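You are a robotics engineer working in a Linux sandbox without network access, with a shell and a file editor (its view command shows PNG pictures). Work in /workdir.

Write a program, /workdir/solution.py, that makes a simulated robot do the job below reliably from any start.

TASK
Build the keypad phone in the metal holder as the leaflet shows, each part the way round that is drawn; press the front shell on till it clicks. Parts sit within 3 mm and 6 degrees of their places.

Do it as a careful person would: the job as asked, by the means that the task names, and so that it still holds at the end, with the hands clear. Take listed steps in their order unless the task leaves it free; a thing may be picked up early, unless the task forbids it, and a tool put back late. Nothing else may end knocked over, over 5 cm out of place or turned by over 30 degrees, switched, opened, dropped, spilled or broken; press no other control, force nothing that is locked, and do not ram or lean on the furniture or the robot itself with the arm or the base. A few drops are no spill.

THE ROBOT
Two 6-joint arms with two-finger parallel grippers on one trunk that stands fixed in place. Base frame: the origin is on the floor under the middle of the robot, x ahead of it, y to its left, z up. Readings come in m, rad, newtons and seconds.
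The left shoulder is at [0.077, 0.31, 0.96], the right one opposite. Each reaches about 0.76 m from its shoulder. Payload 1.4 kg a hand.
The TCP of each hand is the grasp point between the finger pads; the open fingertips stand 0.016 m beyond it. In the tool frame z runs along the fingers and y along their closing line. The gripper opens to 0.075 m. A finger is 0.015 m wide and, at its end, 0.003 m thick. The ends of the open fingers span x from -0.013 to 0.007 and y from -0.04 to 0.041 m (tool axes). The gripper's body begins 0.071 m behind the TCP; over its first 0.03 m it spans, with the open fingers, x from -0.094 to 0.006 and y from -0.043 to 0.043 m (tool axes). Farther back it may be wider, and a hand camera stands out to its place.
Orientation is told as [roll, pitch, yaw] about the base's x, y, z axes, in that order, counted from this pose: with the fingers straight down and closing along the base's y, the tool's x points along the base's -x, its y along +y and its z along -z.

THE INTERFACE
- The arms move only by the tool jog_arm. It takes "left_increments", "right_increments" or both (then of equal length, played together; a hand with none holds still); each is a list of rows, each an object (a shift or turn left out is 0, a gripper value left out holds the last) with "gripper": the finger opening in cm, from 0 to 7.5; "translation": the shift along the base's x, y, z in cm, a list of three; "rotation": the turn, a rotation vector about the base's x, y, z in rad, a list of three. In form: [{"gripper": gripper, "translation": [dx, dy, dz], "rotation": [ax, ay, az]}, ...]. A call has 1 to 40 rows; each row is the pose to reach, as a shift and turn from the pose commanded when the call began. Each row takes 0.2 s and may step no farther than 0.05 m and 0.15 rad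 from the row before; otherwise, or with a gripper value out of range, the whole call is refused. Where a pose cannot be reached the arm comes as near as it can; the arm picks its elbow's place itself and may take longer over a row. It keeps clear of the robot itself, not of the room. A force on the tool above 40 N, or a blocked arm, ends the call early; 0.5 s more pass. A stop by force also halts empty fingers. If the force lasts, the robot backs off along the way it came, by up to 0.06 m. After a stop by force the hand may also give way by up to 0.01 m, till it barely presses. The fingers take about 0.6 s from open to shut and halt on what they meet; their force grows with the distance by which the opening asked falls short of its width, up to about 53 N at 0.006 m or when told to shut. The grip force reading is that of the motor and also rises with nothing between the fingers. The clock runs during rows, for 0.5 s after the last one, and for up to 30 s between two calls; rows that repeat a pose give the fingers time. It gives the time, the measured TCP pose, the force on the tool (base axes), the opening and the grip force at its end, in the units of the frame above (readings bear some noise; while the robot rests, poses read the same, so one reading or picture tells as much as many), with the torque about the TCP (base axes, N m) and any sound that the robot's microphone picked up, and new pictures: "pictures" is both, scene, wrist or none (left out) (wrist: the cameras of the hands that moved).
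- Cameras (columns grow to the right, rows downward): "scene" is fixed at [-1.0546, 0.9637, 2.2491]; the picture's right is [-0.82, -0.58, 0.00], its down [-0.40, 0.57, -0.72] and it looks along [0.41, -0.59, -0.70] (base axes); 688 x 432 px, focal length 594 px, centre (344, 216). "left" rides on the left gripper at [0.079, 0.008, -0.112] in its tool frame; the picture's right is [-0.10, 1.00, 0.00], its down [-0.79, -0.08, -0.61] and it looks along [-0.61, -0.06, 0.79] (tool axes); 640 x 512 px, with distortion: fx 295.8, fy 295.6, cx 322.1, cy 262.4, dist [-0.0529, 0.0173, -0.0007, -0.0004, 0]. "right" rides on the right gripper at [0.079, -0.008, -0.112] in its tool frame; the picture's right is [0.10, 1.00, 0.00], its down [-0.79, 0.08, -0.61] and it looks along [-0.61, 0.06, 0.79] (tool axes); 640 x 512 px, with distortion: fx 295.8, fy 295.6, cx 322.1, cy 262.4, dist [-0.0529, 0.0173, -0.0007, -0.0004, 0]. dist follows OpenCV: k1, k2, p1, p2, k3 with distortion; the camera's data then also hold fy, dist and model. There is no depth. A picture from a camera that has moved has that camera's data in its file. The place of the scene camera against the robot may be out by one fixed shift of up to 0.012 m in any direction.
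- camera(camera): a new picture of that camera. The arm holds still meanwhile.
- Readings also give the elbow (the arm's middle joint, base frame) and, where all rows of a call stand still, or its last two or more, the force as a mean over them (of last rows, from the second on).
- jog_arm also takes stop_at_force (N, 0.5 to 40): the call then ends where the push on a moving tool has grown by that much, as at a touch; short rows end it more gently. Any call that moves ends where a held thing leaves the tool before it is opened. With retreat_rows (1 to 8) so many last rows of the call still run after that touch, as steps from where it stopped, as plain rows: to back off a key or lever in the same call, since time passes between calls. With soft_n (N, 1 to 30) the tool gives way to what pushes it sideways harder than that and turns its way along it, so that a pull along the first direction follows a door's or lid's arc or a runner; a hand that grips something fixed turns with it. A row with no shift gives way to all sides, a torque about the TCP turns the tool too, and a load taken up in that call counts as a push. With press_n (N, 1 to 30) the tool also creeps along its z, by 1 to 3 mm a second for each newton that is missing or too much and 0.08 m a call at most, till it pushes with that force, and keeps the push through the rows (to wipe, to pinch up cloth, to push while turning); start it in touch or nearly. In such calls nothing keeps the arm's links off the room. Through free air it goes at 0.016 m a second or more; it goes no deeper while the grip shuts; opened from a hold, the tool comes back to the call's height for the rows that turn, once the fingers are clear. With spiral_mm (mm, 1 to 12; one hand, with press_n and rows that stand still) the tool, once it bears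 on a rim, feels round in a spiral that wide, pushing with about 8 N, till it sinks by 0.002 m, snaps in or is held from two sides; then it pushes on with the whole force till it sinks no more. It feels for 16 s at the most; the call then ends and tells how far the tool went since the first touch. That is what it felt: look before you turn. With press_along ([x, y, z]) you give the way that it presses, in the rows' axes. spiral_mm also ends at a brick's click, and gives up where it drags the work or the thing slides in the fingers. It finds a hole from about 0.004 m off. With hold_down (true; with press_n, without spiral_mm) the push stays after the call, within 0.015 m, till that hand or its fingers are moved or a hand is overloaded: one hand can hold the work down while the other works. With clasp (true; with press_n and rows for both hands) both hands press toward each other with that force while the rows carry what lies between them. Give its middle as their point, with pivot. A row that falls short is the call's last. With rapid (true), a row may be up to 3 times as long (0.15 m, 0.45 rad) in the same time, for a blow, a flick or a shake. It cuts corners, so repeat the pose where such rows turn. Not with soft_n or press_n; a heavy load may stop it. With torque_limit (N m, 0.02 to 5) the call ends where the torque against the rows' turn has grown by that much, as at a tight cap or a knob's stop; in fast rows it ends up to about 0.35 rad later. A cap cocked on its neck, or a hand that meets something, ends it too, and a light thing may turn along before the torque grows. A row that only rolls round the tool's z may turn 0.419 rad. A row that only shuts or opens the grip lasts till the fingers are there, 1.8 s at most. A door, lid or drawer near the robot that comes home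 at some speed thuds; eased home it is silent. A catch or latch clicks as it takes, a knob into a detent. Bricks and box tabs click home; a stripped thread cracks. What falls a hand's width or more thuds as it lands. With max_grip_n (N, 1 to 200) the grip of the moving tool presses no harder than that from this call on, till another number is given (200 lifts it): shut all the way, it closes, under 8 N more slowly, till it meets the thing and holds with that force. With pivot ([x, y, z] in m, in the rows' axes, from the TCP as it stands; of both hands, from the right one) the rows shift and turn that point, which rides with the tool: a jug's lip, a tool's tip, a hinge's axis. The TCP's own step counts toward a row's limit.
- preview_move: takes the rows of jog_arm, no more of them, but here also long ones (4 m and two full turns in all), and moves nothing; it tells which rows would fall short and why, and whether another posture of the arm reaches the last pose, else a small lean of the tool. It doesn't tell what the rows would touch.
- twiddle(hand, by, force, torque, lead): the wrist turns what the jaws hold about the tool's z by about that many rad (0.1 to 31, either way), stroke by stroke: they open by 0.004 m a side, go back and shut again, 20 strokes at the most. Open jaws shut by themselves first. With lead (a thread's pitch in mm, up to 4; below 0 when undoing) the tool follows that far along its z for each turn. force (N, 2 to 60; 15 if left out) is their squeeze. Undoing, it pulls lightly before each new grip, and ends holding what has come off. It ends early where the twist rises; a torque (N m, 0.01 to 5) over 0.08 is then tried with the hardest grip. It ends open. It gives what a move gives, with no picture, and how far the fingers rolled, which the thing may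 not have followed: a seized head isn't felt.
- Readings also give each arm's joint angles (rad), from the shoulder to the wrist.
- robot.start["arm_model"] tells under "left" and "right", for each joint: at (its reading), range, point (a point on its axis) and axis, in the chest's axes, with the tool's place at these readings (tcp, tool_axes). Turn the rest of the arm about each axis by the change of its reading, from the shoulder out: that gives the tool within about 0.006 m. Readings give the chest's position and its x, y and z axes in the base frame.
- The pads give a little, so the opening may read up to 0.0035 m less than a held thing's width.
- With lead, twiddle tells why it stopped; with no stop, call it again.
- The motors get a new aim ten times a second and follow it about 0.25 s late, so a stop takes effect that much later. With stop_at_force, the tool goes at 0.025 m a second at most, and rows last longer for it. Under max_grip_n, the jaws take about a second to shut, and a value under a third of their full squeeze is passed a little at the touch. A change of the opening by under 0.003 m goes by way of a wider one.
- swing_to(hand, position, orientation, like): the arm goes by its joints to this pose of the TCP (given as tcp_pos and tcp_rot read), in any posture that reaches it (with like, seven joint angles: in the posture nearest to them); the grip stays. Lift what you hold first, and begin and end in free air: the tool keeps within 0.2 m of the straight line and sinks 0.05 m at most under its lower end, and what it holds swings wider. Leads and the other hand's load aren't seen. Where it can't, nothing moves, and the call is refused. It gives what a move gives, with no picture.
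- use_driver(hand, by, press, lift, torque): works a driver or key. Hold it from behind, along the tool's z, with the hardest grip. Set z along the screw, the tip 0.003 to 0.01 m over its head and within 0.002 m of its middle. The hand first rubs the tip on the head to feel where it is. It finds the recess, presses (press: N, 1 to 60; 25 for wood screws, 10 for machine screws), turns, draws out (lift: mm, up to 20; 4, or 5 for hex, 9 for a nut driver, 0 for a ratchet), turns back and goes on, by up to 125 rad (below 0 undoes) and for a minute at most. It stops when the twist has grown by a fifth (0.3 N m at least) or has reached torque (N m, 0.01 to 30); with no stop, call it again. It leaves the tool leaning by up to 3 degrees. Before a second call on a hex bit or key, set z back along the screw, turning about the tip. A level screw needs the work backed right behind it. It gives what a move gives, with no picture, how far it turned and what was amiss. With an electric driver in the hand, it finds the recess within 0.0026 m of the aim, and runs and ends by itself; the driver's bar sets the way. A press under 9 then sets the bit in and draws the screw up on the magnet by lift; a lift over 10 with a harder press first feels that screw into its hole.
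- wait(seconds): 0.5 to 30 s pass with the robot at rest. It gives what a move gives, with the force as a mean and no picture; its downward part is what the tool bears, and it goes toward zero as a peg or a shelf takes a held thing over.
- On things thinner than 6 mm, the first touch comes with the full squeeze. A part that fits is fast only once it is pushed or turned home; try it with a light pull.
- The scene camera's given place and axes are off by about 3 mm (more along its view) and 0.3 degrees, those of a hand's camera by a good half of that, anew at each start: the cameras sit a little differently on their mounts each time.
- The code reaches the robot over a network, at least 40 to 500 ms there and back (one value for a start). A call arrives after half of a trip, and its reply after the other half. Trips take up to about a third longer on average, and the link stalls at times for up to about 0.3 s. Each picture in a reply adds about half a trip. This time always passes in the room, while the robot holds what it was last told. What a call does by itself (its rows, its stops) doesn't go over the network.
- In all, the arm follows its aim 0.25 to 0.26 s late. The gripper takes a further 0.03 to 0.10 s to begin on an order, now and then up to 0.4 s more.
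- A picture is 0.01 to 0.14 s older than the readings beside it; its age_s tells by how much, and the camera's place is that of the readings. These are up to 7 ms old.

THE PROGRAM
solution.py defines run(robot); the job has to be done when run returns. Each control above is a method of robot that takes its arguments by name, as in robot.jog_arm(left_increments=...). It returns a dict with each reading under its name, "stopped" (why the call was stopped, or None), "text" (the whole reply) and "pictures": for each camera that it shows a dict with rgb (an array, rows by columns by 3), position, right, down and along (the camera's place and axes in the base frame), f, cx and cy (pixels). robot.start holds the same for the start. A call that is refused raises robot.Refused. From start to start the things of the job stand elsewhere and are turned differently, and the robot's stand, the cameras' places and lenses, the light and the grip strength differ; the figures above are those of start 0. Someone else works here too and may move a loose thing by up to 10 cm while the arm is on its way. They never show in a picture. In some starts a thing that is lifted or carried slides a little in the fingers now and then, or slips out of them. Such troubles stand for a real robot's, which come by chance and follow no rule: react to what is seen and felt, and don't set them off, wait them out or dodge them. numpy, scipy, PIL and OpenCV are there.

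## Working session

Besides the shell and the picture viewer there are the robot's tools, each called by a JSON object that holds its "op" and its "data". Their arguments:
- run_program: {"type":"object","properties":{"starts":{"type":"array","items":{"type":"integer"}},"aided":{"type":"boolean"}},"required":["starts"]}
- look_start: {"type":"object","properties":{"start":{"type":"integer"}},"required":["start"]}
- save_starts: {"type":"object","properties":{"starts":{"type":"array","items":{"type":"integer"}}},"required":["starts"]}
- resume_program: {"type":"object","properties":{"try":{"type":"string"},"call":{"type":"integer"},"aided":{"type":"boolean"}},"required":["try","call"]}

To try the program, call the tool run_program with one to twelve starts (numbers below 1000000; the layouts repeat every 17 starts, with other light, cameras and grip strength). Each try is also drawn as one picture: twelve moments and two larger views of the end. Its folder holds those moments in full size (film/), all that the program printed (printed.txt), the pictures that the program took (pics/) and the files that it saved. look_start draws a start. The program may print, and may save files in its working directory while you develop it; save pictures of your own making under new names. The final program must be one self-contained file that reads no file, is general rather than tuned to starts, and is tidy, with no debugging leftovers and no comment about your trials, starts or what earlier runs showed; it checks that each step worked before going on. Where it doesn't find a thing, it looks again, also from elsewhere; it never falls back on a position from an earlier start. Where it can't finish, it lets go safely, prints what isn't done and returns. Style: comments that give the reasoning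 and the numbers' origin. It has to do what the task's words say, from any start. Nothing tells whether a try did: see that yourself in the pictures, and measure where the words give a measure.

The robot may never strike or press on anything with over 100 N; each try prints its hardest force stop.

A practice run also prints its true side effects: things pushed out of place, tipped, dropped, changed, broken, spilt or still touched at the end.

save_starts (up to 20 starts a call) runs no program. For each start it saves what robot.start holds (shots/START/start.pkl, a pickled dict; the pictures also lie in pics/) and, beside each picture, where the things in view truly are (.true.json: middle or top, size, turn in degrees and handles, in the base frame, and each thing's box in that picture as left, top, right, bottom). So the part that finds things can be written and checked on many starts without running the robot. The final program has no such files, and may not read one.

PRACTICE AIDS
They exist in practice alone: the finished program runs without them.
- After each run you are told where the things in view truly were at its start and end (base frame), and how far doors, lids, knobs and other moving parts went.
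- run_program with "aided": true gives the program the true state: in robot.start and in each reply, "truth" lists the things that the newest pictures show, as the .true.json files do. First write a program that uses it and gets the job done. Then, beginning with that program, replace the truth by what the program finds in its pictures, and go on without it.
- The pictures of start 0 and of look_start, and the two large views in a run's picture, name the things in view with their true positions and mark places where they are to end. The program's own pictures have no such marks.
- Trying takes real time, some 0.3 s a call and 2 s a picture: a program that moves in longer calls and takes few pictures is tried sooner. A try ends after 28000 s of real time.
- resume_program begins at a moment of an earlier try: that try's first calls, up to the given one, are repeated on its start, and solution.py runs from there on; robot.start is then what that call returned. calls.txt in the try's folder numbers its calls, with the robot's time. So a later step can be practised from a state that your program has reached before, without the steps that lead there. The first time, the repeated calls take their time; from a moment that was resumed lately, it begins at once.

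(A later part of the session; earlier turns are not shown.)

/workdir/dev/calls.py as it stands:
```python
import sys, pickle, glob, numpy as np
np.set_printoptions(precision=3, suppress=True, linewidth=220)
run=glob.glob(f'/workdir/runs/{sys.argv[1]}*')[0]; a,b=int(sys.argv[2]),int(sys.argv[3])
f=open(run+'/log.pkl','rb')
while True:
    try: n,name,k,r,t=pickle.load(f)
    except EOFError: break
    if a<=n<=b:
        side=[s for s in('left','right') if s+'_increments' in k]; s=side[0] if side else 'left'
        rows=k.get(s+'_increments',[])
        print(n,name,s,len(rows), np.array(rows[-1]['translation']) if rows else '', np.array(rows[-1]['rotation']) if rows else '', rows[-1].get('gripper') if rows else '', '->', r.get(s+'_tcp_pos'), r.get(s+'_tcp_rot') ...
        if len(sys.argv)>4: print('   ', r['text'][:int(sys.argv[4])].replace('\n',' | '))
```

```bash
cd /workdir && grep -n "SEAT\|PLAN\|Trying\|TAPPED\|^CP\|Giving\|RECAL" runs/054_start221/notes.txt | cut -c1-220; echo; tail -40 runs/054_start221/notes.txt | cut -c1-200
```

```text
22:CP rear shell call 19
23:[26 70s r] PLAN rear shell right lean 15 tip 0.6 width 52.0 gaps (2.5, 4.5) to holder -78 yaw 68 cost 1.4 | holder:0.96/2 front :0.77/1 rear s:0.96/2 main b:0.92/1 left m:1.00/0 right :1.00/0 keypad:0.90/1 displa:0.97
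53:[52 151s r] PLAN rear shell left lean 25 tip 0.6 width 52.0 gaps (2.5, 4.5) to holder 0 yaw -79 cost 3.4 | holder:0.95/5 rear s:0.94/7 main b:0.97/1 left m:0.96/0 right :0.83/0 batter:0.97/1 rear c:0.76/2
88:[76 232s l] SEAT rear shell [0.34 0.09 0.29] 0.36 [0.46 0.15 0.12 0.44] | holder:0.95/1 front :0.86/1 rear s:0.95/1 main b:0.92/1 left m:1.00/0 right :0.96/0 displa:0.70/0 torch:0.99/1 earpie:0.82/1
89:CP battery call 76
90:[78 232s l] PLAN battery left lean 20 tip 2.9 width 52.0 gaps (4.5, 4.5) to rear shell 0 yaw 88 cost 3.1 | holder:0.95/1 front :0.86/1 rear s:0.95/1 main b:0.92/1 left m:1.00/0 right :0.96/0 displa:0.70/0 torch:0.99/1
120:[104 312s l] SEAT battery [0.23 0.41 0.28] 0.49 [ 0.26  0.7   0.31 -0.13] | holder:0.94/2 front :0.88/0 rear s:0.94/0 main b:0.96/1 left m:1.00/0 right :1.00/0 batter:0.96/2 displa:0.70/1 torch:0.97/1 earpie:0.72/1
121:CP torch call 104
122:[107 312s l] PLAN torch left lean 30 tip 2.9 width 16.2 gaps (4.5, 1.6) to rear shell 180 yaw -92 cost 10.3 | holder:0.94/2 front :0.88/0 rear s:0.94/0 main b:0.96/1 left m:1.00/0 right :1.00/0 batter:0.96/2 displa:0
163:[132 401s l] SEAT torch [-0.66 -1.54 -1.42] 1.93 [-1.28 -1.27 -1.55 -1.56] | holder:0.94/0 front :0.85/4 rear s:0.94/1 main b:0.78/1 left m:1.00/0 right :1.00/0 batter:1.00/1 keypad:0.64/1 torch:0.98/1
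164:Trying again: the torch is not down in its seat.
165:Trying again: no grip on the torch takes it to its seat.
169:[137 423s r] SEAT torch [-0.08 -0.53 -0.34] 0.76 [-0.19 -0.18 -0.48 -0.49] | holder:0.97/1 front :0.95/2 rear s:0.98/1 left m:1.00/0 batter:1.00/1 torch:1.00/1 motor:0.70/1 rear c:0.95/1
170:CP loudspeaker call 137
171:[141 431s r] PLAN loudspeaker left lean 25 tip 3.6 width 24.0 gaps (4.5, 4.5) to rear shell 0 yaw -92 cost 4.4 | holder:0.97/1 front :0.95/2 rear s:0.98/1 left m:1.00/0 batter:1.00/1 torch:1.00/1 motor:0.70/1 rear c:
201:[161 499s l] SEAT loudspeaker [ 0.01 -0.13 -0.01] 0.17 [-0.05 -0.01  0.02 -0.02] | holder:0.91/0 front :0.85/2 rear s:0.95/1 main b:0.88/2 left m:1.00/0 right :1.00/0 batter:1.00/2 keypad:0.61/0 displa:0.79/0 loudsp:
202:CP motor call 161
203:[164 499s l] PLAN motor left lean 25 tip 2.9 width 12.0 gaps (4.5, 4.5) to rear shell 0 yaw -1 cost 7.1 | holder:0.91/0 front :0.85/2 rear s:0.95/1 main b:0.88/2 left m:1.00/0 right :1.00/0 batter:1.00/2 keypad:0.61/
229:Trying again: the left arm cannot reach.
230:Giving up: the left arm fell short. Not done: fitting the motor, fitting the rear camera, fitting the main board, fitting the earpiece, fitting the display, fitting the keypad, fitting the front shell, pressing the f

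[152 475s l] tips 4.65 3.6 | holder:0.94/0 front :0.93/0 rear s:0.85/1 main b:0.89/0 left m:1.00/0 right :1.00/0 batter:0.98/0 keypad:0.55/1 loudsp:0.85/1 torch:0.88/0 motor:0.75/1 earpie:0.89/0
[153 479s l] go [-0.24 -0.65  0.43] | holder:0.95/1 front :0.94/1 rear s:0.81/4 main b:0.83/1 left m:1.00/0 right :1.00/0 batter:0.98/1 keypad:0.62/0 loudsp:0.77/3 torch:0.89/0 earpie:0.83/0
[153 479s l] at [ 0.68 -0.18  9.91] 0.72 [0.12 0.27 0.21] [-1.8, 0.3, 0.2] | holder:0.95/1 front :0.94/1 rear s:0.81/4 main b:0.83/1 left m:1.00/0 right :1.00/0 batter:0.98/1 keypad:0.62/0 loudsp:0.77
[154 483s l] go [-1.43  0.76 -2.01] | holder:0.95/1 front :0.92/0 rear s:0.76/1 main b:0.85/0 left m:1.00/0 right :1.00/0 batter:0.98/1 keypad:0.59/1 loudsp:0.92/1 torch:0.85/0
[154 483s l] at [-0.73 -1.57  2.48] 1.77 [0.11 0.27 0.21] [-2.2, 2.1, -0.5] | holder:0.95/1 front :0.92/0 rear s:0.76/1 main b:0.85/0 left m:1.00/0 right :1.00/0 batter:0.98/1 keypad:0.59/1 loudsp:0.9
[155 487s l] go [-0.09  0.08 -0.37] | holder:0.98/0 front :0.91/0 rear s:0.79/1 main b:0.82/0 left m:1.00/0 right :1.00/0 batter:0.99/1 keypad:0.60/0 loudsp:0.66/1 torch:0.74/0
[155 487s l] at [-0.16  0.01  4.12] 0.17 [0.11 0.26 0.21] [1.3, -0.3, 0.0] | holder:0.98/0 front :0.91/0 rear s:0.79/1 main b:0.82/0 left m:1.00/0 right :1.00/0 batter:0.99/1 keypad:0.60/0 loudsp:0.66
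[156 490s l] sunk | holder:0.98/0 front :0.91/0 rear s:0.79/1 main b:0.82/0 left m:1.00/0 right :1.00/0 batter:0.99/1 keypad:0.60/0 loudsp:0.66/1 torch:0.74/0
[156 490s l] at [-0.01 -0.16 -0.09] 0.17 [0.11 0.27 0.2 ] [-1.5, 1.4, 0.8] | holder:0.95/0 front :0.88/1 rear s:0.74/0 main b:0.84/0 left m:1.00/0 right :1.00/0 batter:0.97/2 keypad:0.61/0 loudsp:0.92
[161 499s l] go [2.26 0.38 3.97] | holder:0.91/0 front :0.85/2 rear s:0.95/1 main b:0.88/2 left m:1.00/0 right :1.00/0 batter:1.00/2 keypad:0.61/0 displa:0.79/0 loudsp:0.89/2 torch:0.82/1 earpie:0.74/
[161 499s l] SEAT loudspeaker [ 0.01 -0.13 -0.01] 0.17 [-0.05 -0.01  0.02 -0.02] | holder:0.91/0 front :0.85/2 rear s:0.95/1 main b:0.88/2 left m:1.00/0 right :1.00/0 batter:1.00/2 keypad:0.61/0 displ
CP motor call 161
[164 499s l] PLAN motor left lean 25 tip 2.9 width 12.0 gaps (4.5, 4.5) to rear shell 0 yaw -1 cost 7.1 | holder:0.91/0 front :0.85/2 rear s:0.95/1 main b:0.88/2 left m:1.00/0 right :1.00/0 batter:1.0
[165 511s l] go [-1.23 -1.17 -3.11] | holder:0.76/0 front :0.77/2 left m:0.93/2 motor:1.00/1 rear c:0.98/1
[165 511s l] stand [ 0.08  0.48 -0.97] | holder:0.76/0 front :0.77/2 left m:0.93/2 motor:1.00/1 rear c:0.98/1
[166 516s l] go [-0.33 -0.25  0.58] | holder:0.71/0 front :0.92/1 left m:0.94/1 motor:0.93/1 rear c:0.99/2
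[167 519s l] go [1.09 0.83 2.1 ] | holder:0.65/0 front :0.93/1 left m:0.96/1 motor:0.95/1 rear c:0.97/2
[167 519s l] hover [1.18 0.64 9.  ] | holder:0.65/0 front :0.93/1 left m:0.96/1 motor:0.95/1 rear c:0.97/2
[168 522s l] go [0.85 1.44 2.39] | holder:0.71/0 front :0.65/1 left m:0.96/1 motor:0.93/1 rear c:0.96/1
[168 522s l] down [1.03 1.18 2.38] | holder:0.71/0 front :0.65/1 left m:0.96/1 motor:0.93/1 rear c:0.96/1
[169 526s l] go [0.73 0.1  0.25] | holder:0.64/1 front :0.86/1 left m:0.98/2 motor:0.86/2 rear c:0.96/1
[169 526s l] down [1.04 0.27 0.24] | holder:0.64/1 front :0.86/1 left m:0.98/2 motor:0.86/2 rear c:0.96/1
[171 529s l] crept [0.4  0.56 0.35] | holder:0.64/1 front :0.86/1 left m:0.98/2 motor:0.86/2 rear c:0.96/1
[171 529s l] shut 10.8 12.0 10.7 | holder:0.64/1 front :0.86/1 left m:0.98/2 motor:0.86/2 rear c:0.96/1
[172 531s l] lifted 10.8 [-0.05  0.01  0.77 -0.    0.02  0.  ] [ 0.06  0.48  0.39  0.01 -0.   -0.  ] | holder:0.81/0 front :0.76/1 left m:0.95/1 motor:0.84/1 rear c:0.97/2
[173 537s l] go [-0.43 -0.03  1.37] | holder:0.95/1 front :0.91/0 rear s:0.88/1 main b:0.90/0 left m:1.00/0 right :0.97/0 batter:0.94/1 keypad:0.54/0 torch:0.79/1 motor:0.91/1 earpie:0.84/0
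[173 537s l] at [ 0.06 -0.04 16.46] 0.09 [0.18 0.5  0.36] [-0.5, 0.9, 0.5] | holder:0.95/1 front :0.91/0 rear s:0.88/1 main b:0.90/0 left m:1.00/0 right :0.97/0 batter:0.94/1 keypad:0.54/0 torch:0.79/
[174 540s l] go [ 0.62  0.67 -1.7 ] | holder:0.95/5 front :0.92/1 rear s:0.82/1 main b:0.88/2 left m:1.00/0 right :1.00/0 batter:1.00/0 keypad:0.56/0 loudsp:0.71/0 torch:0.90/0 motor:0.94/1 earpie:0.8
[174 540s l] at [-0.78  0.79  1.33] 1.15 [0.15 0.49 0.35] [7.3, -4.9, -0.6] | holder:0.95/5 front :0.92/1 rear s:0.82/1 main b:0.88/2 left m:1.00/0 right :1.00/0 batter:1.00/0 keypad:0.56/0 loudsp:0.7
[175 543s l] TOUCH [-0.53 -0.41 -0.47 -0.59] [1.8, -1.8, 2.1] | holder:0.97/1 front :0.92/0 rear s:0.86/1 main b:0.89/1 left m:1.00/0 right :1.00/0 batter:1.00/0 keypad:0.52/0 loudsp:0.70/0 torch:0.84
[175 543s l] at [ 0.92  1.24 -0.03] 1.59 [0.14 0.31 0.14] [1.8, -1.8, 2.1] | holder:0.97/1 front :0.92/0 rear s:0.86/1 main b:0.89/1 left m:1.00/0 right :1.00/0 batter:1.00/0 keypad:0.52/0 loudsp:0.70
[175 543s l] tips 1.68 2.9 | holder:0.97/1 front :0.92/0 rear s:0.86/1 main b:0.89/1 left m:1.00/0 right :1.00/0 batter:1.00/0 keypad:0.52/0 loudsp:0.70/0 torch:0.84/0 motor:0.84/0 earpie:0.76/0
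[176 547s l] go [-0.2   0.73  3.89] | holder:0.93/3 front :0.87/7 rear s:0.82/0 main b:0.86/2 left m:1.00/0 right :1.00/0 batter:1.00/2 keypad:0.64/0 loudsp:0.83/2 motor:0.84/0
[176 547s l] at [-0.78 -0.29 13.41] 0.84 [0.13 0.32 0.21] [2.6, -1.4, 0.0] | holder:0.93/3 front :0.87/7 rear s:0.82/0 main b:0.86/2 left m:1.00/0 right :1.00/0 batter:1.00/2 keypad:0.64/0 loudsp:0.83
[177 551s l] go [-2.1   1.63 -1.91] | holder:0.97/0 front :0.87/1 rear s:0.87/0 main b:0.87/1 left m:1.00/0 right :1.00/0 batter:1.00/1 keypad:0.60/0 loudsp:0.78/2 torch:0.94/0 motor:1.00/0
[177 551s l] at [-1.77 -2.19  2.6 ] 2.85 [0.12 0.31 0.2 ] [2.0, -1.8, 0.8] | holder:0.97/0 front :0.87/1 rear s:0.87/0 main b:0.87/1 left m:1.00/0 right :1.00/0 batter:1.00/1 keypad:0.60/0 loudsp:0.78
[178 555s l] go [-1.76  1.45 -1.68] | holder:0.93/8 front :0.88/3 rear s:0.79/0 main b:0.88/2 left m:1.00/0 right :1.00/0 batter:1.00/1 keypad:0.62/0 loudsp:0.78/1 torch:0.93/0 motor:1.00/0
[178 555s l] at [-1.47 -1.87  2.81] 2.38 [0.11 0.31 0.2 ] [-1.5, 1.4, -0.4] | holder:0.93/8 front :0.88/3 rear s:0.79/0 main b:0.88/2 left m:1.00/0 right :1.00/0 batter:1.00/1 keypad:0.62/0 loudsp:0.7
Trying again: the left arm cannot reach.
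Giving up: the left arm fell short. Not done: fitting the motor, fitting the rear camera, fitting the main board, fitting the earpiece, fitting the display, fitting the keypad, fitting the front shell
```

```bash
cd /workdir && cat src/d_arm.py
```

```text
# --------------------------------------------------------------------------
# One Kalman filter for all poses and for the arms' errors.
# --------------------------------------------------------------------------

class Estimate:
    """A pose or a list of numbers, and its slot in the filter."""

    def __init__(self, value, slot):
        self.value, self.slot = value, slot

    def nudge(self, change):
        self.value = self.value @ motion(change) if self.value.ndim == 2 else self.value + change


class Filter:
    def __init__(self):
        self.covariance = np.zeros((0, 0))
        self.estimates = []

    def add(self, value, covariance):
        size = len(self.covariance)
        estimate = Estimate(value, slice(size, size + len(covariance)))
        self.covariance = np.pad(self.covariance, (0, len(covariance)))
        self.loosen(estimate, covariance)
        self.estimates.append(estimate)
        return estimate

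    def rows(self, estimate, block=np.eye(6)):
        rows = np.zeros((len(block), len(self.covariance)))
        rows[:, estimate.slot] = block
        return rows

    def doubt(self, rows):
        return rows @ self.covariance @ rows.T

    def loosen(self, estimate, covariance):
        self.covariance[estimate.slot, estimate.slot] += covariance

    def recast(self, estimate, value, rows):
        """Gives the estimate a new value whose error follows from the old errors by rows."""
        estimate.value = value
        self.covariance[estimate.slot] = rows @ self.covariance
        self.covariance[:, estimate.slot] = self.covariance @ rows.T

    def reset(self, estimate, value, covariance):
        self.recast(estimate, value, 0 * self.rows(estimate))
        self.loosen(estimate, covariance)

    def update(self, predict, measured, weights, pull):
        """Takes in normal equations for a twist from a measured pose.

        predict() gives that pose as the estimates have it, and its rows.
        """
        total = np.zeros(len(self.covariance))
        for _ in range(3):
            pose, rows = predict()
            gain = self.covariance @ rows.T @ inv(np.eye(6) + weights @ self.doubt(rows))
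            change = gain @ (pull + weights @ (twist(inv(pose) @ measured) + rows @ total)) - total
            total += change
            for estimate in self.estimates:
                estimate.nudge(change[estimate.slot])
        self.covariance -= gain @ weights @ rows @ self.covariance
        self.covariance = (self.covariance + self.covariance.T) / 2


# --------------------------------------------------------------------------
# The arms.
# --------------------------------------------------------------------------

FINGERS_DOWN = np.diag([-1.0, 1.0, -1.0, 1.0])
TRANSIT = 812.0          # TCP height at which a held part clears all things by 15 mm
# Friction holds a joint until its command is this far off (rad, from moving each
# joint to and fro). It lands to some 0.6 mm only if it always comes from the same
# side, so every move ends with a glide down, in which each joint first backs off
# by twice its dead band and its backlash.
DEAD_BAND = np.array([0.0025, 0.009, 0.002, 0.005, 0.004, 0.0035])
BACK_OFF = np.array([0.014, 0.026, 0.010, 0.015, 0.014, 0.012])
GLIDE = 15.0             # as commanded; the dead bands take about half of it
EASING = (1, 0.72, 0.5, 0.32, 0.19, 0.1, 0.04, 0.01, 0)
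# The readings are off by joint offsets, by bending under the arm's weight and by
# offsets of the shoulder and of the tool, which has most of the 2 to 6 degrees.
ARM_ERRORS = np.diag([0.012] * 9 + [4] * 3 + [0.006] * 3 + [5] * 3 + [0.05] * 3) ** 2
# What the smooth error model leaves unexplained: a part that changes over some
# 60 mm of way, and the backlash, which is new after every move.
WARP = spread(0.8, 0.8, 0.2, 0.2)
WOBBLE = spread(0.4, 0.35, 0.07, 0.07)


class Stopped(Failure):
    """A move was not made, or ended early."""


class Chain:
    """Kinematics from the robot's own arm model."""

    def __init__(self, start, side):
        model, moving = start['arm_model'][side], [0, 1, 3, 4, 5, 6]
        chest = np.array(start['chest position'])
        self.mirror = 1 if side == 'right' else -1
        self.at, self.limits, self.axes = (np.array(model[key])[moving] for key in ('at', 'range', 'axis'))
        self.axes /= norm(self.axes, axis=1, keepdims=True)
        self.points = 1000 * (np.array(model['point'])[moving] + chest)
        self.tool = flat(*1000 * (model['tcp'] + chest))
        self.tool[:3, :3] = Rotation.from_matrix(np.transpose(model['tool_axes'])).as_matrix()
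        self.wrist = mapped(inv(self.tool), self.points[3])
        self.span = norm(np.diff(self.points[1:4], axis=0), axis=1).sum()

    def forward(self, joints):
        """The tool's pose, and its twist for a turn of each joint."""
        pose, points, axes = np.eye(4), [], []
        for point, axis, angle in zip(self.points, self.axes, joints - self.at):
            points.append(mapped(pose, point))
            axes.append(pose[:3, :3] @ axis)
            turn = motion(np.r_[0, 0, 0, axis * angle])
            turn[:3, 3] = point - turn[:3, :3] @ point
            pose = pose @ turn
        pose = pose @ self.tool
        shifts = np.cross(axes, pose[:3, 3] - np.array(points))
        return pose, np.hstack([shifts @ pose[:3, :3], np.array(axes) @ pose[:3, :3]]).T

    def heading(self, pose):
        """Bearing of the arm, and the hand's yaw counted on from it without a jump."""
        outward = mapped(pose, self.wrist) - self.points[0]
        bearing = math.atan2(outward[1], outward[0])
        return bearing, bearing + math.remainder(math.atan2(-pose[0, 1], pose[1, 1]) - bearing, math.tau)

    def inverse(self, pose):
        """Joint angles for a pose with the fingers downward; None if it is out of reach."""
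        bearing, yaw = self.heading(pose)
        if abs(yaw - bearing) > 2.3 or norm(mapped(pose, self.wrist) - self.points[1]) > self.span + 45:
            return None
        joints = np.array([self.mirror * bearing, 0.6, 1.4, 0.9, 1.57, self.mirror * (bearing - yaw)])
        for _ in range(16):
            reached, rates = self.forward(joints)
            error = twist(inv(reached) @ pose)
            if np.abs(error).max() < 1e-4:
                return joints
            step = np.linalg.solve(rates.T @ rates + 1e-7 * np.eye(6), rates.T @ error)
            joints += step * min(1, 0.5 / np.abs(step).max())
            if joints[2] < 0.03:
                break
        return None

    def slack(self, joints):
        """How far the nearest joint is from its limit."""
        if joints is None:
            return -1.0
        return min((joints - self.limits[:, 0]).min(), (self.limits[:, 1] - joints).min())


class Arm:
    def __init__(self, robot, side, kalman):
        self.robot, self.side, self.kalman = robot, side, kalman
        self.chain = Chain(robot.start, side)
        self.reading = self.read(robot.start)
        self.opening = 1000 * robot.start[side + '_grip_width']
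        self.command = self.reading
        self.sag = np.zeros(6)       # command less reading in the middle of the dead bands
        self.landings = 0
        self.reply = robot.start
        self.clicked = False         # whether a catch was heard during a move
        self.errors = kalman.add(np.zeros(len(ARM_ERRORS)), ARM_ERRORS)
        self.warp, self.wobble = kalman.add(np.zeros(6), WARP), kalman.add(np.zeros(6), WOBBLE)
        data = robot.start['pictures'][side]
        camera = flat(*1000 * np.array(data['position']))
        camera[:3, :3] = Rotation.from_matrix(np.c_[data['right'], data['down'], data['along']]).as_matrix()
        self.mount = kalman.add(inv(self.reading) @ camera, spread(2, 2, 0.2, 0.2))     # as the maker tells
        self.effects = self.error_effects(self.reading)

    def read(self, reply):
        pose = flat(*1000 * np.array(reply[self.side + '_tcp_pos']))
        pose[:3, :3] = Rotation.from_euler('xyz', reply[self.side + '_tcp_rot']).as_matrix()
        return pose @ FINGERS_DOWN

    def joints(self, pose):
        joints = self.chain.inverse(pose)
        if joints is None:
            raise Stopped(f'the {self.side} arm cannot reach')
        return joints

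    def error_effects(self, pose):
        """Twist of the tool for each of the arm's errors."""
        rates = self.chain.forward(self.joints(pose))[1]
        levers = (pose[:3, :3] @ rates[:3, 1:4])[2] / 400     # weight's lever about the pitch joints
        shoulder = adjoint(inv(pose) @ flat(*self.chain.points[0]))
        return np.hstack([rates, rates[:, 1:4] * levers, shoulder, np.eye(6)])

    def tool(self):
        """Where the tool truly is, and the filter's rows for that."""
        rows = self.kalman.rows
        pose = self.reading @ motion(self.effects @ self.errors.value + self.warp.value + self.wobble.value)
        return pose, rows(self.errors, self.effects) + rows(self.warp) + rows(self.wobble)

    def camera(self):
        pose, rows = self.tool()
        return pose @ self.mount.value, adjoint(inv(self.mount.value)) @ rows + self.kalman.rows(self.mount)

    def memory(self, pose):
        """The share of the warp that stays on the way to a reading."""
        way = twist(inv(self.reading) @ pose)
        return math.exp(-((norm(way[:3]) + 100 * norm(way[3:]) + 5) / 60) ** 2)

    def rough_reading(self, goal):
        """The reading at a goal, with the errors taken to be the same as here."""
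        return goal @ inv(motion(self.effects @ self.errors.value))

    def reading_for(self, goal):
        """What will be read when the tool truly is at the goal."""
        pose = self.rough_reading(goal)
        error = self.error_effects(pose) @ self.errors.value + self.memory(pose) * self.warp.value
        return goal @ inv(motion(error))

    def row(self, pose):
        return {'translation': ((pose - self.command)[:3, 3] / 10).tolist(),
                'rotation': twist(pose @ inv(self.command))[3:].tolist()}

    def is_clear(self, goal):
        """Asks the robot whether the hand keeps clear of its body at and above a goal."""
        if self.chain.inverse(self.rough_reading(goal)) is None:
            return False
        reading = self.reading_for(goal)
        path = self.line(self.command, raised(reading, 55), coarse=4)
        path.append(flat(-6, 0, -6) @ reading)       # commands lie that far from readings
        reply = self.robot.preview_move(**{self.side + '_increments': list(map(self.row, path))})
        return 'every row is in reach' in reply['text']

    def follow(self, path, opening=None, look=False, wobble=2.0, **options):
        """Sends a list of commanded poses, one a row. Wobble is a multiple of a landing's."""
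        while path:
            # A call has 40 rows at most, and its rotation vectors must not flip at pi.
            rows = list(itertools.takewhile(lambda row: norm(row['rotation']) < 2.5, map(self.row, path[:40])))
            if opening is not None:
                rows = [dict(row, gripper=float(np.clip(opening / 10, 0, 7.5))) for row in rows]
            end, path = path[len(rows) - 1], path[len(rows):]
            if look and not path:
                options['pictures'] = 'wrist'
            self.reply = self.robot.jog_arm(**{self.side + '_increments': rows}, **options)
            self.clicked |= 'snap' in self.reply['text'] or 'click' in self.reply['text']
            reading = self.read(self.reply)
            keep = self.memory(reading)
            self.kalman.recast(self.warp, keep * self.warp.value, keep * self.kalman.rows(self.warp))
            self.kalman.loosen(self.warp, (1 - keep ** 2) * WARP)
            if wobble:
                self.kalman.reset(self.wobble, np.zeros(6), wobble ** 2 * WOBBLE)
            self.reading, self.effects = reading, self.error_effects(reading)
            self.opening = 1000 * self.reply[self.side + '_grip_width']
            self.command = end
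            if self.reply['stopped'] or 'out of reach' in self.reply['text']:
                self.command, self.landings = self.biased(reading, np.zeros(6)), 0
                raise Stopped(self.reply['stopped'] or f'the {self.side} arm fell short')

    def biased(self, reading, sides):
        """The command that leaves the arm at a reading, its joints coming from these sides."""
        return self.chain.forward(self.joints(reading) + self.sag + sides * DEAD_BAND)[0]

    def sinking(self, pose):
        """Joint turns for each mm straight down."""
        rates = self.chain.forward(self.joints(pose))[1]
        return np.linalg.solve(rates, np.r_[-pose[2, :3], 0, 0, 0])

    def line(self, start, end, stride=26.0, coarse=1):
        """Rows from pose to pose that start and end softly and keep a held part level."""
        swing = self.chain.heading(end)[1] - self.chain.heading(start)[1]
        rest = twist(inv(start) @ flat(yaw=-swing) @ end)[3:]
        way = end[:3, 3] - start[:3, 3]
        # The fastest row is 1.5 times the mean, and must stay under 50 mm and 0.15 rad.
        count = math.ceil(max(norm(way) / stride, (abs(swing) + norm(rest)) / 0.09, 1) / coarse)
        path = []
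        for k in np.arange(1, count + 1) / count:
            share = k * k * (3 - 2 * k)
            pose = flat(yaw=share * swing) @ start @ motion(np.r_[0, 0, 0, share * rest])
            pose[:3, 3] = start[:3, 3] + share * way
            path.append(pose)
        return path

    def rise(self, height):
        """Rows straight up. The first takes up the dead bands, or the tool would swerve."""
        sinking = self.sinking(self.reading)
        start = self.biased(self.reading, -np.sign(sinking) * (np.abs(sinking) > 1e-4))
        first = min(height, 12.0)
        path = [start] + self.line(start, raised(start, first), 4)
        return path + (self.line(path[-1], raised(start, height)) if height > first else [])

    def go(self, goal, opening=None, look=True):
        """Brings the tool truly to the goal: by the transit height if it is far."""
        reading = self.reading_for(goal)
        sinking = self.sinking(reading)
        # The joints that going down does not move get fixed sides.
        sides = np.where(np.abs(sinking) > 1e-4, np.sign(sinking), [1, 1, 1, 1, -1, 1])
        joints = self.joints(reading) + self.sag + sides * DEAD_BAND
        aside = sides * np.maximum(0, BACK_OFF - GLIDE * np.abs(sinking))     # is made up early
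        glide = [self.chain.forward(joints - share * GLIDE * sinking - share ** 2 * aside)[0] for share in EASING]
        way = reading - self.reading
        far = norm(way[:2, 3]) > 20 or norm(way[:3, :3]) > 0.35
        lift = TRANSIT - self.reading[2, 3] if far else min(way[2, 3] + GLIDE / 2, 25)
        path = self.rise(lift) if lift > 1 else [self.command]
        if far:
            path += self.line(path[-1], raised(glide[0], max(0, TRANSIT - GLIDE / 2 - reading[2, 3])))
        self.follow(path + self.line(path[-1], glide[0]) + glide, opening, look, wobble=1)
        # How far the command was ahead tells the sag: a mean over the last few landings hereabouts.
        self.landings = min(3, 1 + self.landings * math.exp(-norm(way[:, 3]) / 40 - 3 * norm(way[:3, :3])))
        ahead = joints - self.joints(self.reading) - sides * DEAD_BAND
        sag = np.clip(ahead, -0.04, 0.04)
        self.sag += (sag - self.sag) / self.landings
        # More than that is no sag: the robot has shifted its command, as it does at a stop.
        self.command = self.chain.forward(joints - ahead + sag)[0]

    def sink(self, depth):
        """Goes on straight down after go(), with no joint turning back, and looks."""
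        self.follow([raised(self.command, depth * (share - 1)) for share in EASING[1:]], look=True)

    def rub(self, shift):
        """Shifts the command while circling it, which frees a part that sticks on a chamfer."""
        self.follow([flat(*shift * min(1, k / 6)) @ flat(yaw=k) @ flat(2.5 * math.sin(math.pi * k / 16))
                     @ flat(yaw=-k) @ self.command for k in range(1, 17)], look=True)

    def grip(self, opening, **options):
        """Works the fingers.

        Their shaking lets the arm creep toward its command, so that is first
        taken half way back. All the way, and a stretched arm would jump up.
        """
        rest = self.command @ motion(0.55 * twist(inv(self.command) @ self.biased(self.reading, np.zeros(6))))
        self.follow(self.line(self.command, rest, 3), wobble=0)
        self.follow([rest] * 2, opening, wobble=0, **options)
```

```bash
cd /workdir/dev && python calls.py 054_start221 172 190 400
```

```text
172 jog_arm left 5 [0.149 0.028 2.854] [-0.    -0.008 -0.001] None -> [0.5727, 0.1815, 0.8012] [0.021, -0.478, -0.073] [0.246, 0.874, 0.0, 1.319, 0.478, 1.672, 0.155] None
    time: 531.1 | left_tcp_pos: [0.5727, 0.1815, 0.8012] | left_tcp_rot: [0.021, -0.478, -0.073] | left_ft_force: [-0.5, 1.3, -0.8] | left_wrist_torque: [-0.01, -0.1, 0.01] | left_grip_width: 0.0108 | left_finger_force: 10.5 | left_joint angles: [0.246, 0.874, 0.0, 1.319, 0.478, 1.672, 0.155] | left_elbow: [0.2761, 0.2461, 1.1289] | right_tcp_pos: [0.2891, -0.4266, 0.9163] | right_tcp_rot: [-0.042, -0.038, 0.049] | right_f
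173 jog_arm left 23 [ -9.232 -21.341  -0.778] [-0.025  0.032  0.022] None -> [0.4838, -0.0321, 0.8014] [-0.007, -0.459, -0.033] [0.702, 0.986, 0.0, 1.094, 0.688, 1.843, 0.614] None
    time: 536.7 | left_tcp_pos: [0.4838, -0.0321, 0.8014] | left_tcp_rot: [-0.007, -0.459, -0.033] | left_ft_force: [-0.5, 0.9, 0.5] | left_wrist_torque: [0.01, -0.02, -0.02] | left_grip_width: 0.0108 | left_finger_force: 10.5 | left_joint angles: [0.702, 0.986, 0.0, 1.094, 0.688, 1.843, 0.614] | left_elbow: [0.2429, 0.145, 1.106] | right_tcp_pos: [0.2891, -0.4266, 0.9163] | right_tcp_rot: [-0.042, -0.038, 0.049] | right_f
174 jog_arm left 11 [ 0.029  0.001 -1.338] [ 0.001  0.004 -0.002] None -> [0.4859, -0.0313, 0.7867] [-0.005, -0.457, -0.038] [0.698, 1.014, 0.0, 1.101, 0.653, 1.84, 0.607] None
    time: 540.0 | left_tcp_pos: [0.4859, -0.0313, 0.7867] | left_tcp_rot: [-0.005, -0.457, -0.038] | left_ft_force: [7.3, -4.9, -0.6] | left_wrist_torque: [0.04, 0.07, -0.02] | left_grip_width: 0.0108 | left_finger_force: 10.2 | left_joint angles: [0.698, 1.014, 0.0, 1.101, 0.653, 1.84, 0.607] | left_elbow: [0.2472, 0.143, 1.1001] | right_tcp_pos: [0.2891, -0.4267, 0.9163] | right_tcp_rot: [-0.042, -0.038, 0.049] | right_f
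175 jog_arm left 8 [ 0.     0.    -0.633] [-0.  0.  0.] None -> [0.4858, -0.0332, 0.7848] [-0.011, -0.462, -0.039] [0.702, 1.014, 0.0, 1.11, 0.637, 1.84, 0.607] None
    time: 542.8 | left_tcp_pos: [0.4858, -0.0332, 0.7848] | left_tcp_rot: [-0.011, -0.462, -0.039] | left_ft_force: [1.8, -1.8, 2.1] | left_wrist_torque: [0.04, 0.09, 0.0] | left_grip_width: 0.0108 | left_finger_force: 10.6 | left_joint angles: [0.702, 1.014, 0.0, 1.11, 0.637, 1.84, 0.607] | left_elbow: [0.2468, 0.1429, 1.0989] | right_tcp_pos: [0.2891, -0.4266, 0.9163] | right_tcp_rot: [-0.042, -0.038, 0.049] | right_ft_f
176 jog_arm left 17 [ 5.061 -1.127  1.651] [-0.008 -0.005  0.001] None -> [0.5348, -0.0415, 0.7921] [-0.005, -0.452, -0.037] [0.654, 1.354, 0.0, 0.407, 1.002, 1.822, 0.569] None
    time: 547.4 | left_tcp_pos: [0.5348, -0.0415, 0.7921] | left_tcp_rot: [-0.005, -0.452, -0.037] | left_ft_force: [2.6, -1.4, 0.0] | left_wrist_torque: [0.07, 0.05, 0.02] | left_grip_width: 0.0108 | left_finger_force: 10.4 | left_joint angles: [0.654, 1.354, 0.0, 0.407, 1.002, 1.822, 0.569] | left_elbow: [0.2801, 0.1312, 1.0171] | right_tcp_pos: [0.2891, -0.4266, 0.9162] | right_tcp_rot: [-0.042, -0.038, 0.049] | right_f
177 jog_arm left 11 [-0.088  0.022 -1.054] [0.008 0.011 0.001] None -> [0.5326, -0.0407, 0.781] [0.004, -0.441, -0.045] [0.656, 1.36, 0.0, 0.436, 0.977, 1.822, 0.565] None
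    time: 550.7 | left_tcp_pos: [0.5326, -0.0407, 0.781] | left_tcp_rot: [0.004, -0.441, -0.045] | left_ft_force: [2.0, -1.8, 0.8] | left_wrist_torque: [0.01, 0.06, -0.03] | left_grip_width: 0.0108 | left_finger_force: 10.7 | left_joint angles: [0.656, 1.36, 0.0, 0.436, 0.977, 1.822, 0.565] | left_elbow: [0.2799, 0.13, 1.0147] | right_tcp_pos: [0.2891, -0.4266, 0.9162] | right_tcp_rot: [-0.042, -0.038, 0.049] | right_ft_fo
178 jog_arm left 14 [ 0.101 -0.078  0.092] [-0.002  0.     0.002] None -> [0.5341, -0.0421, 0.7812] [-0.002, -0.442, -0.038] [0.656, 1.398, 0.0, 0.356, 1.019, 1.82, 0.571] None
    time: 554.7 | left_tcp_pos: [0.5341, -0.0421, 0.7812] | left_tcp_rot: [-0.002, -0.442, -0.038] | left_ft_force: [-1.5, 1.4, -0.4] | left_wrist_torque: [-0.06, -0.03, -0.03] | left_grip_width: 0.0108 | left_finger_force: 10.7 | left_joint angles: [0.656, 1.398, 0.0, 0.356, 1.019, 1.82, 0.571] | left_elbow: [0.2821, 0.1289, 1.0048] | right_tcp_pos: [0.2891, -0.4266, 0.9162] | right_tcp_rot: [-0.042, -0.038, 0.049] | righ
179 jog_arm left 17 [-5.11   1.141  0.746] [ 0.008  0.007 -0.   ] None -> [0.5261, -0.0357, 0.7824] [0.026, -0.405, -0.049] [0.654, 1.445, 0.0, 0.248, 1.124, 1.819, 0.571] None
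    time: 557.0 | left_tcp_pos: [0.5261, -0.0357, 0.7824] | left_tcp_rot: [0.026, -0.405, -0.049] | left_ft_force: [1.1, 0.2, -2.1] | left_wrist_torque: [0.04, 0.05, -0.03] | left_grip_width: 0.0108 | left_finger_force: 10.0 | left_joint angles: [0.654, 1.445, 0.0, 0.248, 1.124, 1.819, 0.571] | left_elbow: [0.2842, 0.128, 0.9929] | left hand out of reach, approached as far as the arm can: row 5 (row 5: the arm can't ta
180 jog_arm left 17 [-4.306  0.175  1.398] [-0.037 -0.068 -0.002] None -> [0.5218, -0.0319, 0.7968] [0.035, -0.393, -0.052] [0.654, 1.421, 0.0, 0.237, 1.173, 1.819, 0.571] None
    time: 558.8 | left_tcp_pos: [0.5218, -0.0319, 0.7968] | left_tcp_rot: [0.035, -0.393, -0.052] | left_ft_force: [0.6, -0.3, -2.1] | left_wrist_torque: [0.07, 0.05, -0.02] | left_grip_width: 0.0108 | left_finger_force: 10.6 | left_joint angles: [0.654, 1.421, 0.0, 0.237, 1.173, 1.819, 0.571] | left_elbow: [0.2829, 0.129, 0.9992] | left hand out of reach, approached as far as the arm can: row 5 (row 5: the arm can't t
181 jog_arm left 1 [ 0.  0. -0.] [-0. -0.  0.] None -> [0.5209, -0.0313, 0.79] [0.04, -0.386, -0.054] [0.654, 1.431, 0.0, 0.241, 1.168, 1.819, 0.569] None
    time: 559.7 | left_tcp_pos: [0.5209, -0.0313, 0.79] | left_tcp_rot: [0.04, -0.386, -0.054] | left_ft_force: [-0.9, -0.4, -3.4] | left_mean force: [0.22, 0.15, -2.48] | left_wrist_torque: [0.04, 0.07, 0.03] | left_grip_width: 0.0108 | left_finger_force: 10.8 | left_joint angles: [0.654, 1.431, 0.0, 0.241, 1.168, 1.819, 0.569] | left_elbow: [0.283, 0.1288, 0.997] | right_tcp_pos: [0.2891, -0.4266, 0.9162] | right_tcp_rot
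182 jog_arm left 2 [0. 0. 0.] [-0. -0.  0.] 1.6300000000000001 -> [0.5282, -0.0371, 0.8113] [0.011, -0.429, -0.043] [0.654, 1.368, 0.0, 0.297, 1.126, 1.822, 0.569] None
    time: 561.0 | left_tcp_pos: [0.5282, -0.0371, 0.8113] | left_tcp_rot: [0.011, -0.429, -0.043] | left_ft_force: [-1.0, 0.4, 0.7] | left_mean force: [-0.18, 0.46, -1.59] | left_wrist_torque: [-0.06, -0.02, -0.01] | left_grip_width: 0.016 | left_finger_force: 0.1 | left_joint angles: [0.654, 1.368, 0.0, 0.297, 1.126, 1.822, 0.569] | left_elbow: [0.2811, 0.1299, 1.0131] | right_tcp_pos: [0.2891, -0.4266, 0.9162] | right_tc
183 jog_arm left 5 [ 0.459 -0.381  3.501] [-0.016 -0.025 -0.001] None -> [0.5285, -0.038, 0.8328] [-0.004, -0.445, -0.038] [0.656, 1.358, 0.0, 0.234, 1.176, 1.82, 0.571] None
    time: 562.7 | left_tcp_pos: [0.5285, -0.038, 0.8328] | left_tcp_rot: [-0.004, -0.445, -0.038] | left_ft_force: [0.5, 0.6, -0.5] | left_wrist_torque: [0.04, 0.04, -0.03] | left_grip_width: 0.016 | left_finger_force: 0.0 | left_joint angles: [0.656, 1.358, 0.0, 0.234, 1.176, 1.82, 0.571] | left_elbow: [0.2802, 0.1298, 1.0163] | left hand out of reach, approached as far as the arm can: row 5 (row 5: the arm can't take
184 jog_arm left 33 [-23.97   48.031   7.976] [ 0.073  0.421 -0.004] None -> [0.2901, 0.4425, 0.9143] [0.056, -0.031, -0.051] [-0.456, 0.119, 0.0, 1.96, 1.009, 1.606, -0.506] None
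    time: 570.2 | left_tcp_pos: [0.2901, 0.4425, 0.9143] | left_tcp_rot: [0.056, -0.031, -0.051] | left_ft_force: [-0.2, 0.5, 0.5] | left_wrist_torque: [0.02, 0.0, 0.01] | left_grip_width: 0.016 | left_finger_force: 0.0 | left_joint angles: [-0.456, 0.119, 0.0, 1.96, 1.009, 1.606, -0.506] | left_elbow: [0.106, 0.323, 1.222] | right_tcp_pos: [0.2892, -0.4266, 0.9162] | right_tcp_rot: [-0.042, -0.038, 0.049] | right_ft_force
```

```bash
cd /workdir && cat src/f_plan.py
```

```text
# --------------------------------------------------------------------------
# Choosing how to move a part.
# --------------------------------------------------------------------------

LEANS = np.arange(0, 41, 5) * DEGREE     # beyond 40 degrees the camera comes too low
PAD = np.array([(x, 0, FINGERTIP[2] - back) for back in np.arange(0, 12, 0.5)
                for x in np.arange(7, -6 - 0.7 * back, -0.5)])
GAPS = (1.6, 2.5, 4.5)                   # the gripper takes no step under 3 mm
BENCH = np.array([[0, 0, 1, -TABLE]])
REGRIP = 4               # cost of laying a part down on the way; a plain move costs about 1


def hand_pose(x, y, z, yaw=0.0, lean=0.0):
    """Fingers down, and leaning so that they point away from the camera's side."""
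    return flat(x, y, z, yaw) @ motion([0, 0, 0, 0, -lean, 0]) @ FINGERS_DOWN


class Grip:
    """A way to hold a part: where the tool is in the part's axes."""

    def __init__(self, quarter, lean, width, top, tip, along):
        self.width, self.lean, self.tip = width, lean, tip
        self.family = quarter, along
        pose = hand_pose(0, 0, 0, 0, lean)
        pose = raised(pose, tip - mapped(pose, PAD)[:, 2].min())
        pad = mapped(pose, PAD)
        # The stretch of the pads that touches the part lies around the point along it.
        self.pose = flat(yaw=quarter * math.pi / 2) @ flat(along - pad[pad[:, 2] < top, 0].mean()) @ pose
        self.is_narrow = width < 10      # then the fingers hide too much of the part to seat it
        # A steep lean gives the camera a grazing view, with glare. Leaning back is
        # only for parts so near that the robot's own beam would hide them.
        self.cost = 0.06 * abs(lean / DEGREE - 10) + 0.05 * max(0, lean / DEGREE - 20) ** 2
        self.cost += 0.6 * (lean < 0) + 4 * self.is_narrow


class Part(Thing):
    def __init__(self, name, shape, parent, seat, entry, holds, **lying):
        super().__init__(name, shape, **lying)
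        self.parent = parent
        self.seats = [flat(*seat, math.tau * k / shape.turns) for k in range(shape.turns)]
        self.entry = entry           # how high over its seat it must be to pass the guides
        self.home = None             # (mat, pose on it) where it is laid out
        self.rests = []              # (thing, pose on it) where it can wait for a new grip
        self.pad = None              # (part, point on it): a flat top in the phone to set a small part on
        self.checks = 0              # how often it was looked at in its seat
        self.installed = False
        self.grips = []
        # A hold is the fingertips' height over the underside, then for holds off
        # the middle: how far off, and the width and height of what is gripped.
        for rank, (tip, *other) in enumerate(holds):
            for quarter, lean in itertools.product(range(4), [-5 * DEGREE, *LEANS]):
                along, width, top = other or (0, shape.size[1 - quarter % 2], shape.size[2])
                if width < 60 and (quarter % 2 or not other):
                    self.grips.append(Grip(quarter, lean, width, top, tip, along))
                    self.grips[-1].cost += rank


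class Move:
    """Taking a part with a grip to a pose on another thing."""

    def __init__(self, arm, grip, gaps, base, place, seating, cost):
        self.arm, self.grip = arm, grip
        self.gaps = gaps             # between fingers and part, before taking it and after leaving it
        self.base, self.place, self.seating, self.cost = base, place, seating, cost

    def onto(self, base, point):
        """The move that ends, turned the same way, at a point on another part of the phone."""
        return Move(self.arm, self.grip, (GAPS[1], GAPS[1]), base, flat(*point, yaw_of(self.place)), False, self.cost)


class Planner:
    """Finds moves for one part among the things as they lie now."""

    def __init__(self, world, part):
        self.world, self.part = world, part
        self.memo = {}

    def room(self, pose, grip, gap, solids):
        """How far the fingers, opened by the gap, stay from everything beside them."""
        points = np.concatenate([(FINGER_POINTS + [0, grip.width / 2 + out, 0]) * [1, side, 1]
                                 for side in (-1, 1) for out in (0, gap)])
        points = mapped(pose @ grip.pose, points)
        room = 9.0
        for solid in solids:
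            distances = points @ solid[:, :3].T + solid[:, 3]
            # Heights are known better, and a soft arm may brush a top: 0.3 mm do there.
            distances[:, solid[:, 2] > 0.9] *= 5
            room = min(room, distances.max(1).min())
        return room

    def strain(self, arm, tool):
        """The cost of working at a pose, or None if the arm cannot both get there and rise from there."""
        tool = arm.rough_reading(tool)
        low = arm.chain.inverse(raised(tool, 10))
        high = arm.chain.inverse(raised(tool, 55)) if arm.chain.slack(low) > 0.09 else None
        if arm.chain.slack(high) < 0.09 or high[2] < 0.35:
            return None
        # Near a joint's end the arm is hard to steer; with the elbow under 0.8 rad it wanders by 3 mm.
        return 0.1 / arm.chain.slack(low) + 12 * max(0, 0.95 - low[2])

    def blindness(self, arm, pose, grip):
        """The share of the part's corners that the beam would hide from the hand."""
        eye = (pose @ grip.pose @ arm.mount.value)[:3, 3]
        return hidden(BEAM, eye, mapped(pose, self.part.shape.corners), 2).mean()

    def options(self, pose):
        """The cost and the fingers' gap for each arm and grip that can hold the part at a pose."""
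        if pose.tobytes() in self.memo:
            return self.memo[pose.tobytes()]
        solids = [BENCH]
        for thing in self.world.neighbours(pose, 110, self.part):
            solids += [solid @ inv(self.world.pose(thing)) for solid in thing.shape.solids]
        options = self.memo[pose.tobytes()] = {}
        for grip in self.part.grips:
            strains = {arm: cost for arm in self.world.arms if (cost := self.strain(arm, pose @ grip.pose))}
            if strains:
                room, gap = max((min(self.room(pose, grip, gap, solids), gap + 1), gap) for gap in GAPS)
                if room > 0.7:
                    squeeze = 3 * max(0, 2.2 - room) + 0.3 * (max(GAPS) - gap)
                    for arm, strain in strains.items():
                        options[arm, grip] = strain + squeeze + 4 * self.blindness(arm, pose, grip), gap
        return options

    def moves(self, start, base, places, seating):
        """All moves from a pose to one of these places on a base, the best first."""
        moves = []
        for place in places:
            end = self.world.pose(base) @ place
            taking, leaving = self.options(start), self.options(end)
            turn = abs(yaw_of(inv(start) @ end))
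            for arm, grip in filter(leaving.__contains__, taking):
                costs, gaps = zip(taking[arm, grip], leaving[arm, grip])
                if not (seating and grip.is_narrow):
                    moves.append(Move(arm, grip, gaps, base, place, seating, grip.cost + sum(costs) + 0.3 * turn))
        return sorted(moves, key=lambda move: move.cost)

    def plan(self, start, ask):
        """The next move: into the seat if one grip does it well, or else onto a rest; or None.

        ask(arm, pose) tells whether the hand keeps clear of the robot's body there.
        """
        part, answers = self.part, {}

        def is_clear(arm, grip, pose):
            known = answers.setdefault((arm, grip.family, pose.tobytes()), {})
            if grip.lean not in known:
                # More lean only brings the hand nearer to the trunk.
                known[grip.lean] = (all(clear for lean, clear in known.items() if lean < grip.lean)
                                    and ask(arm, pose @ grip.pose))
            return known[grip.lean]

        def first_clear(moves, start):
            for move in moves:
                stops = [move, move.onto(*part.pad)] if part.pad and move.seating else [move]
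                ends = [start] + [self.world.pose(stop.base) @ stop.place for stop in stops]
                if all(self.strain(move.arm, end @ move.grip.pose) and is_clear(move.arm, move.grip, end)
                       for end in ends):
                    return move
            return None

        best = first_clear(self.moves(start, part.parent, part.seats, True), start)
        limit = best.cost if best else math.inf
        detours = []
        for base, place in part.rests if limit > REGRIP + 2 else ():
            if base.known:
                rest = self.world.pose(base) @ place
                first = self.moves(start, base, [place], False)
                second = first and self.moves(rest, part.parent, part.seats, True)
                if second:
                    detours.append((first[0].cost + second[0].cost + REGRIP, first, second, rest))
        for least, first, second, rest in sorted(detours, key=lambda detour: detour[0]):
            if least < limit:
                first, second = first_clear(first, start), first_clear(second, rest)
                if first and second and first.cost + second.cost + REGRIP < limit:
                    best, limit = first, first.cost + second.cost + REGRIP
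        return best
```

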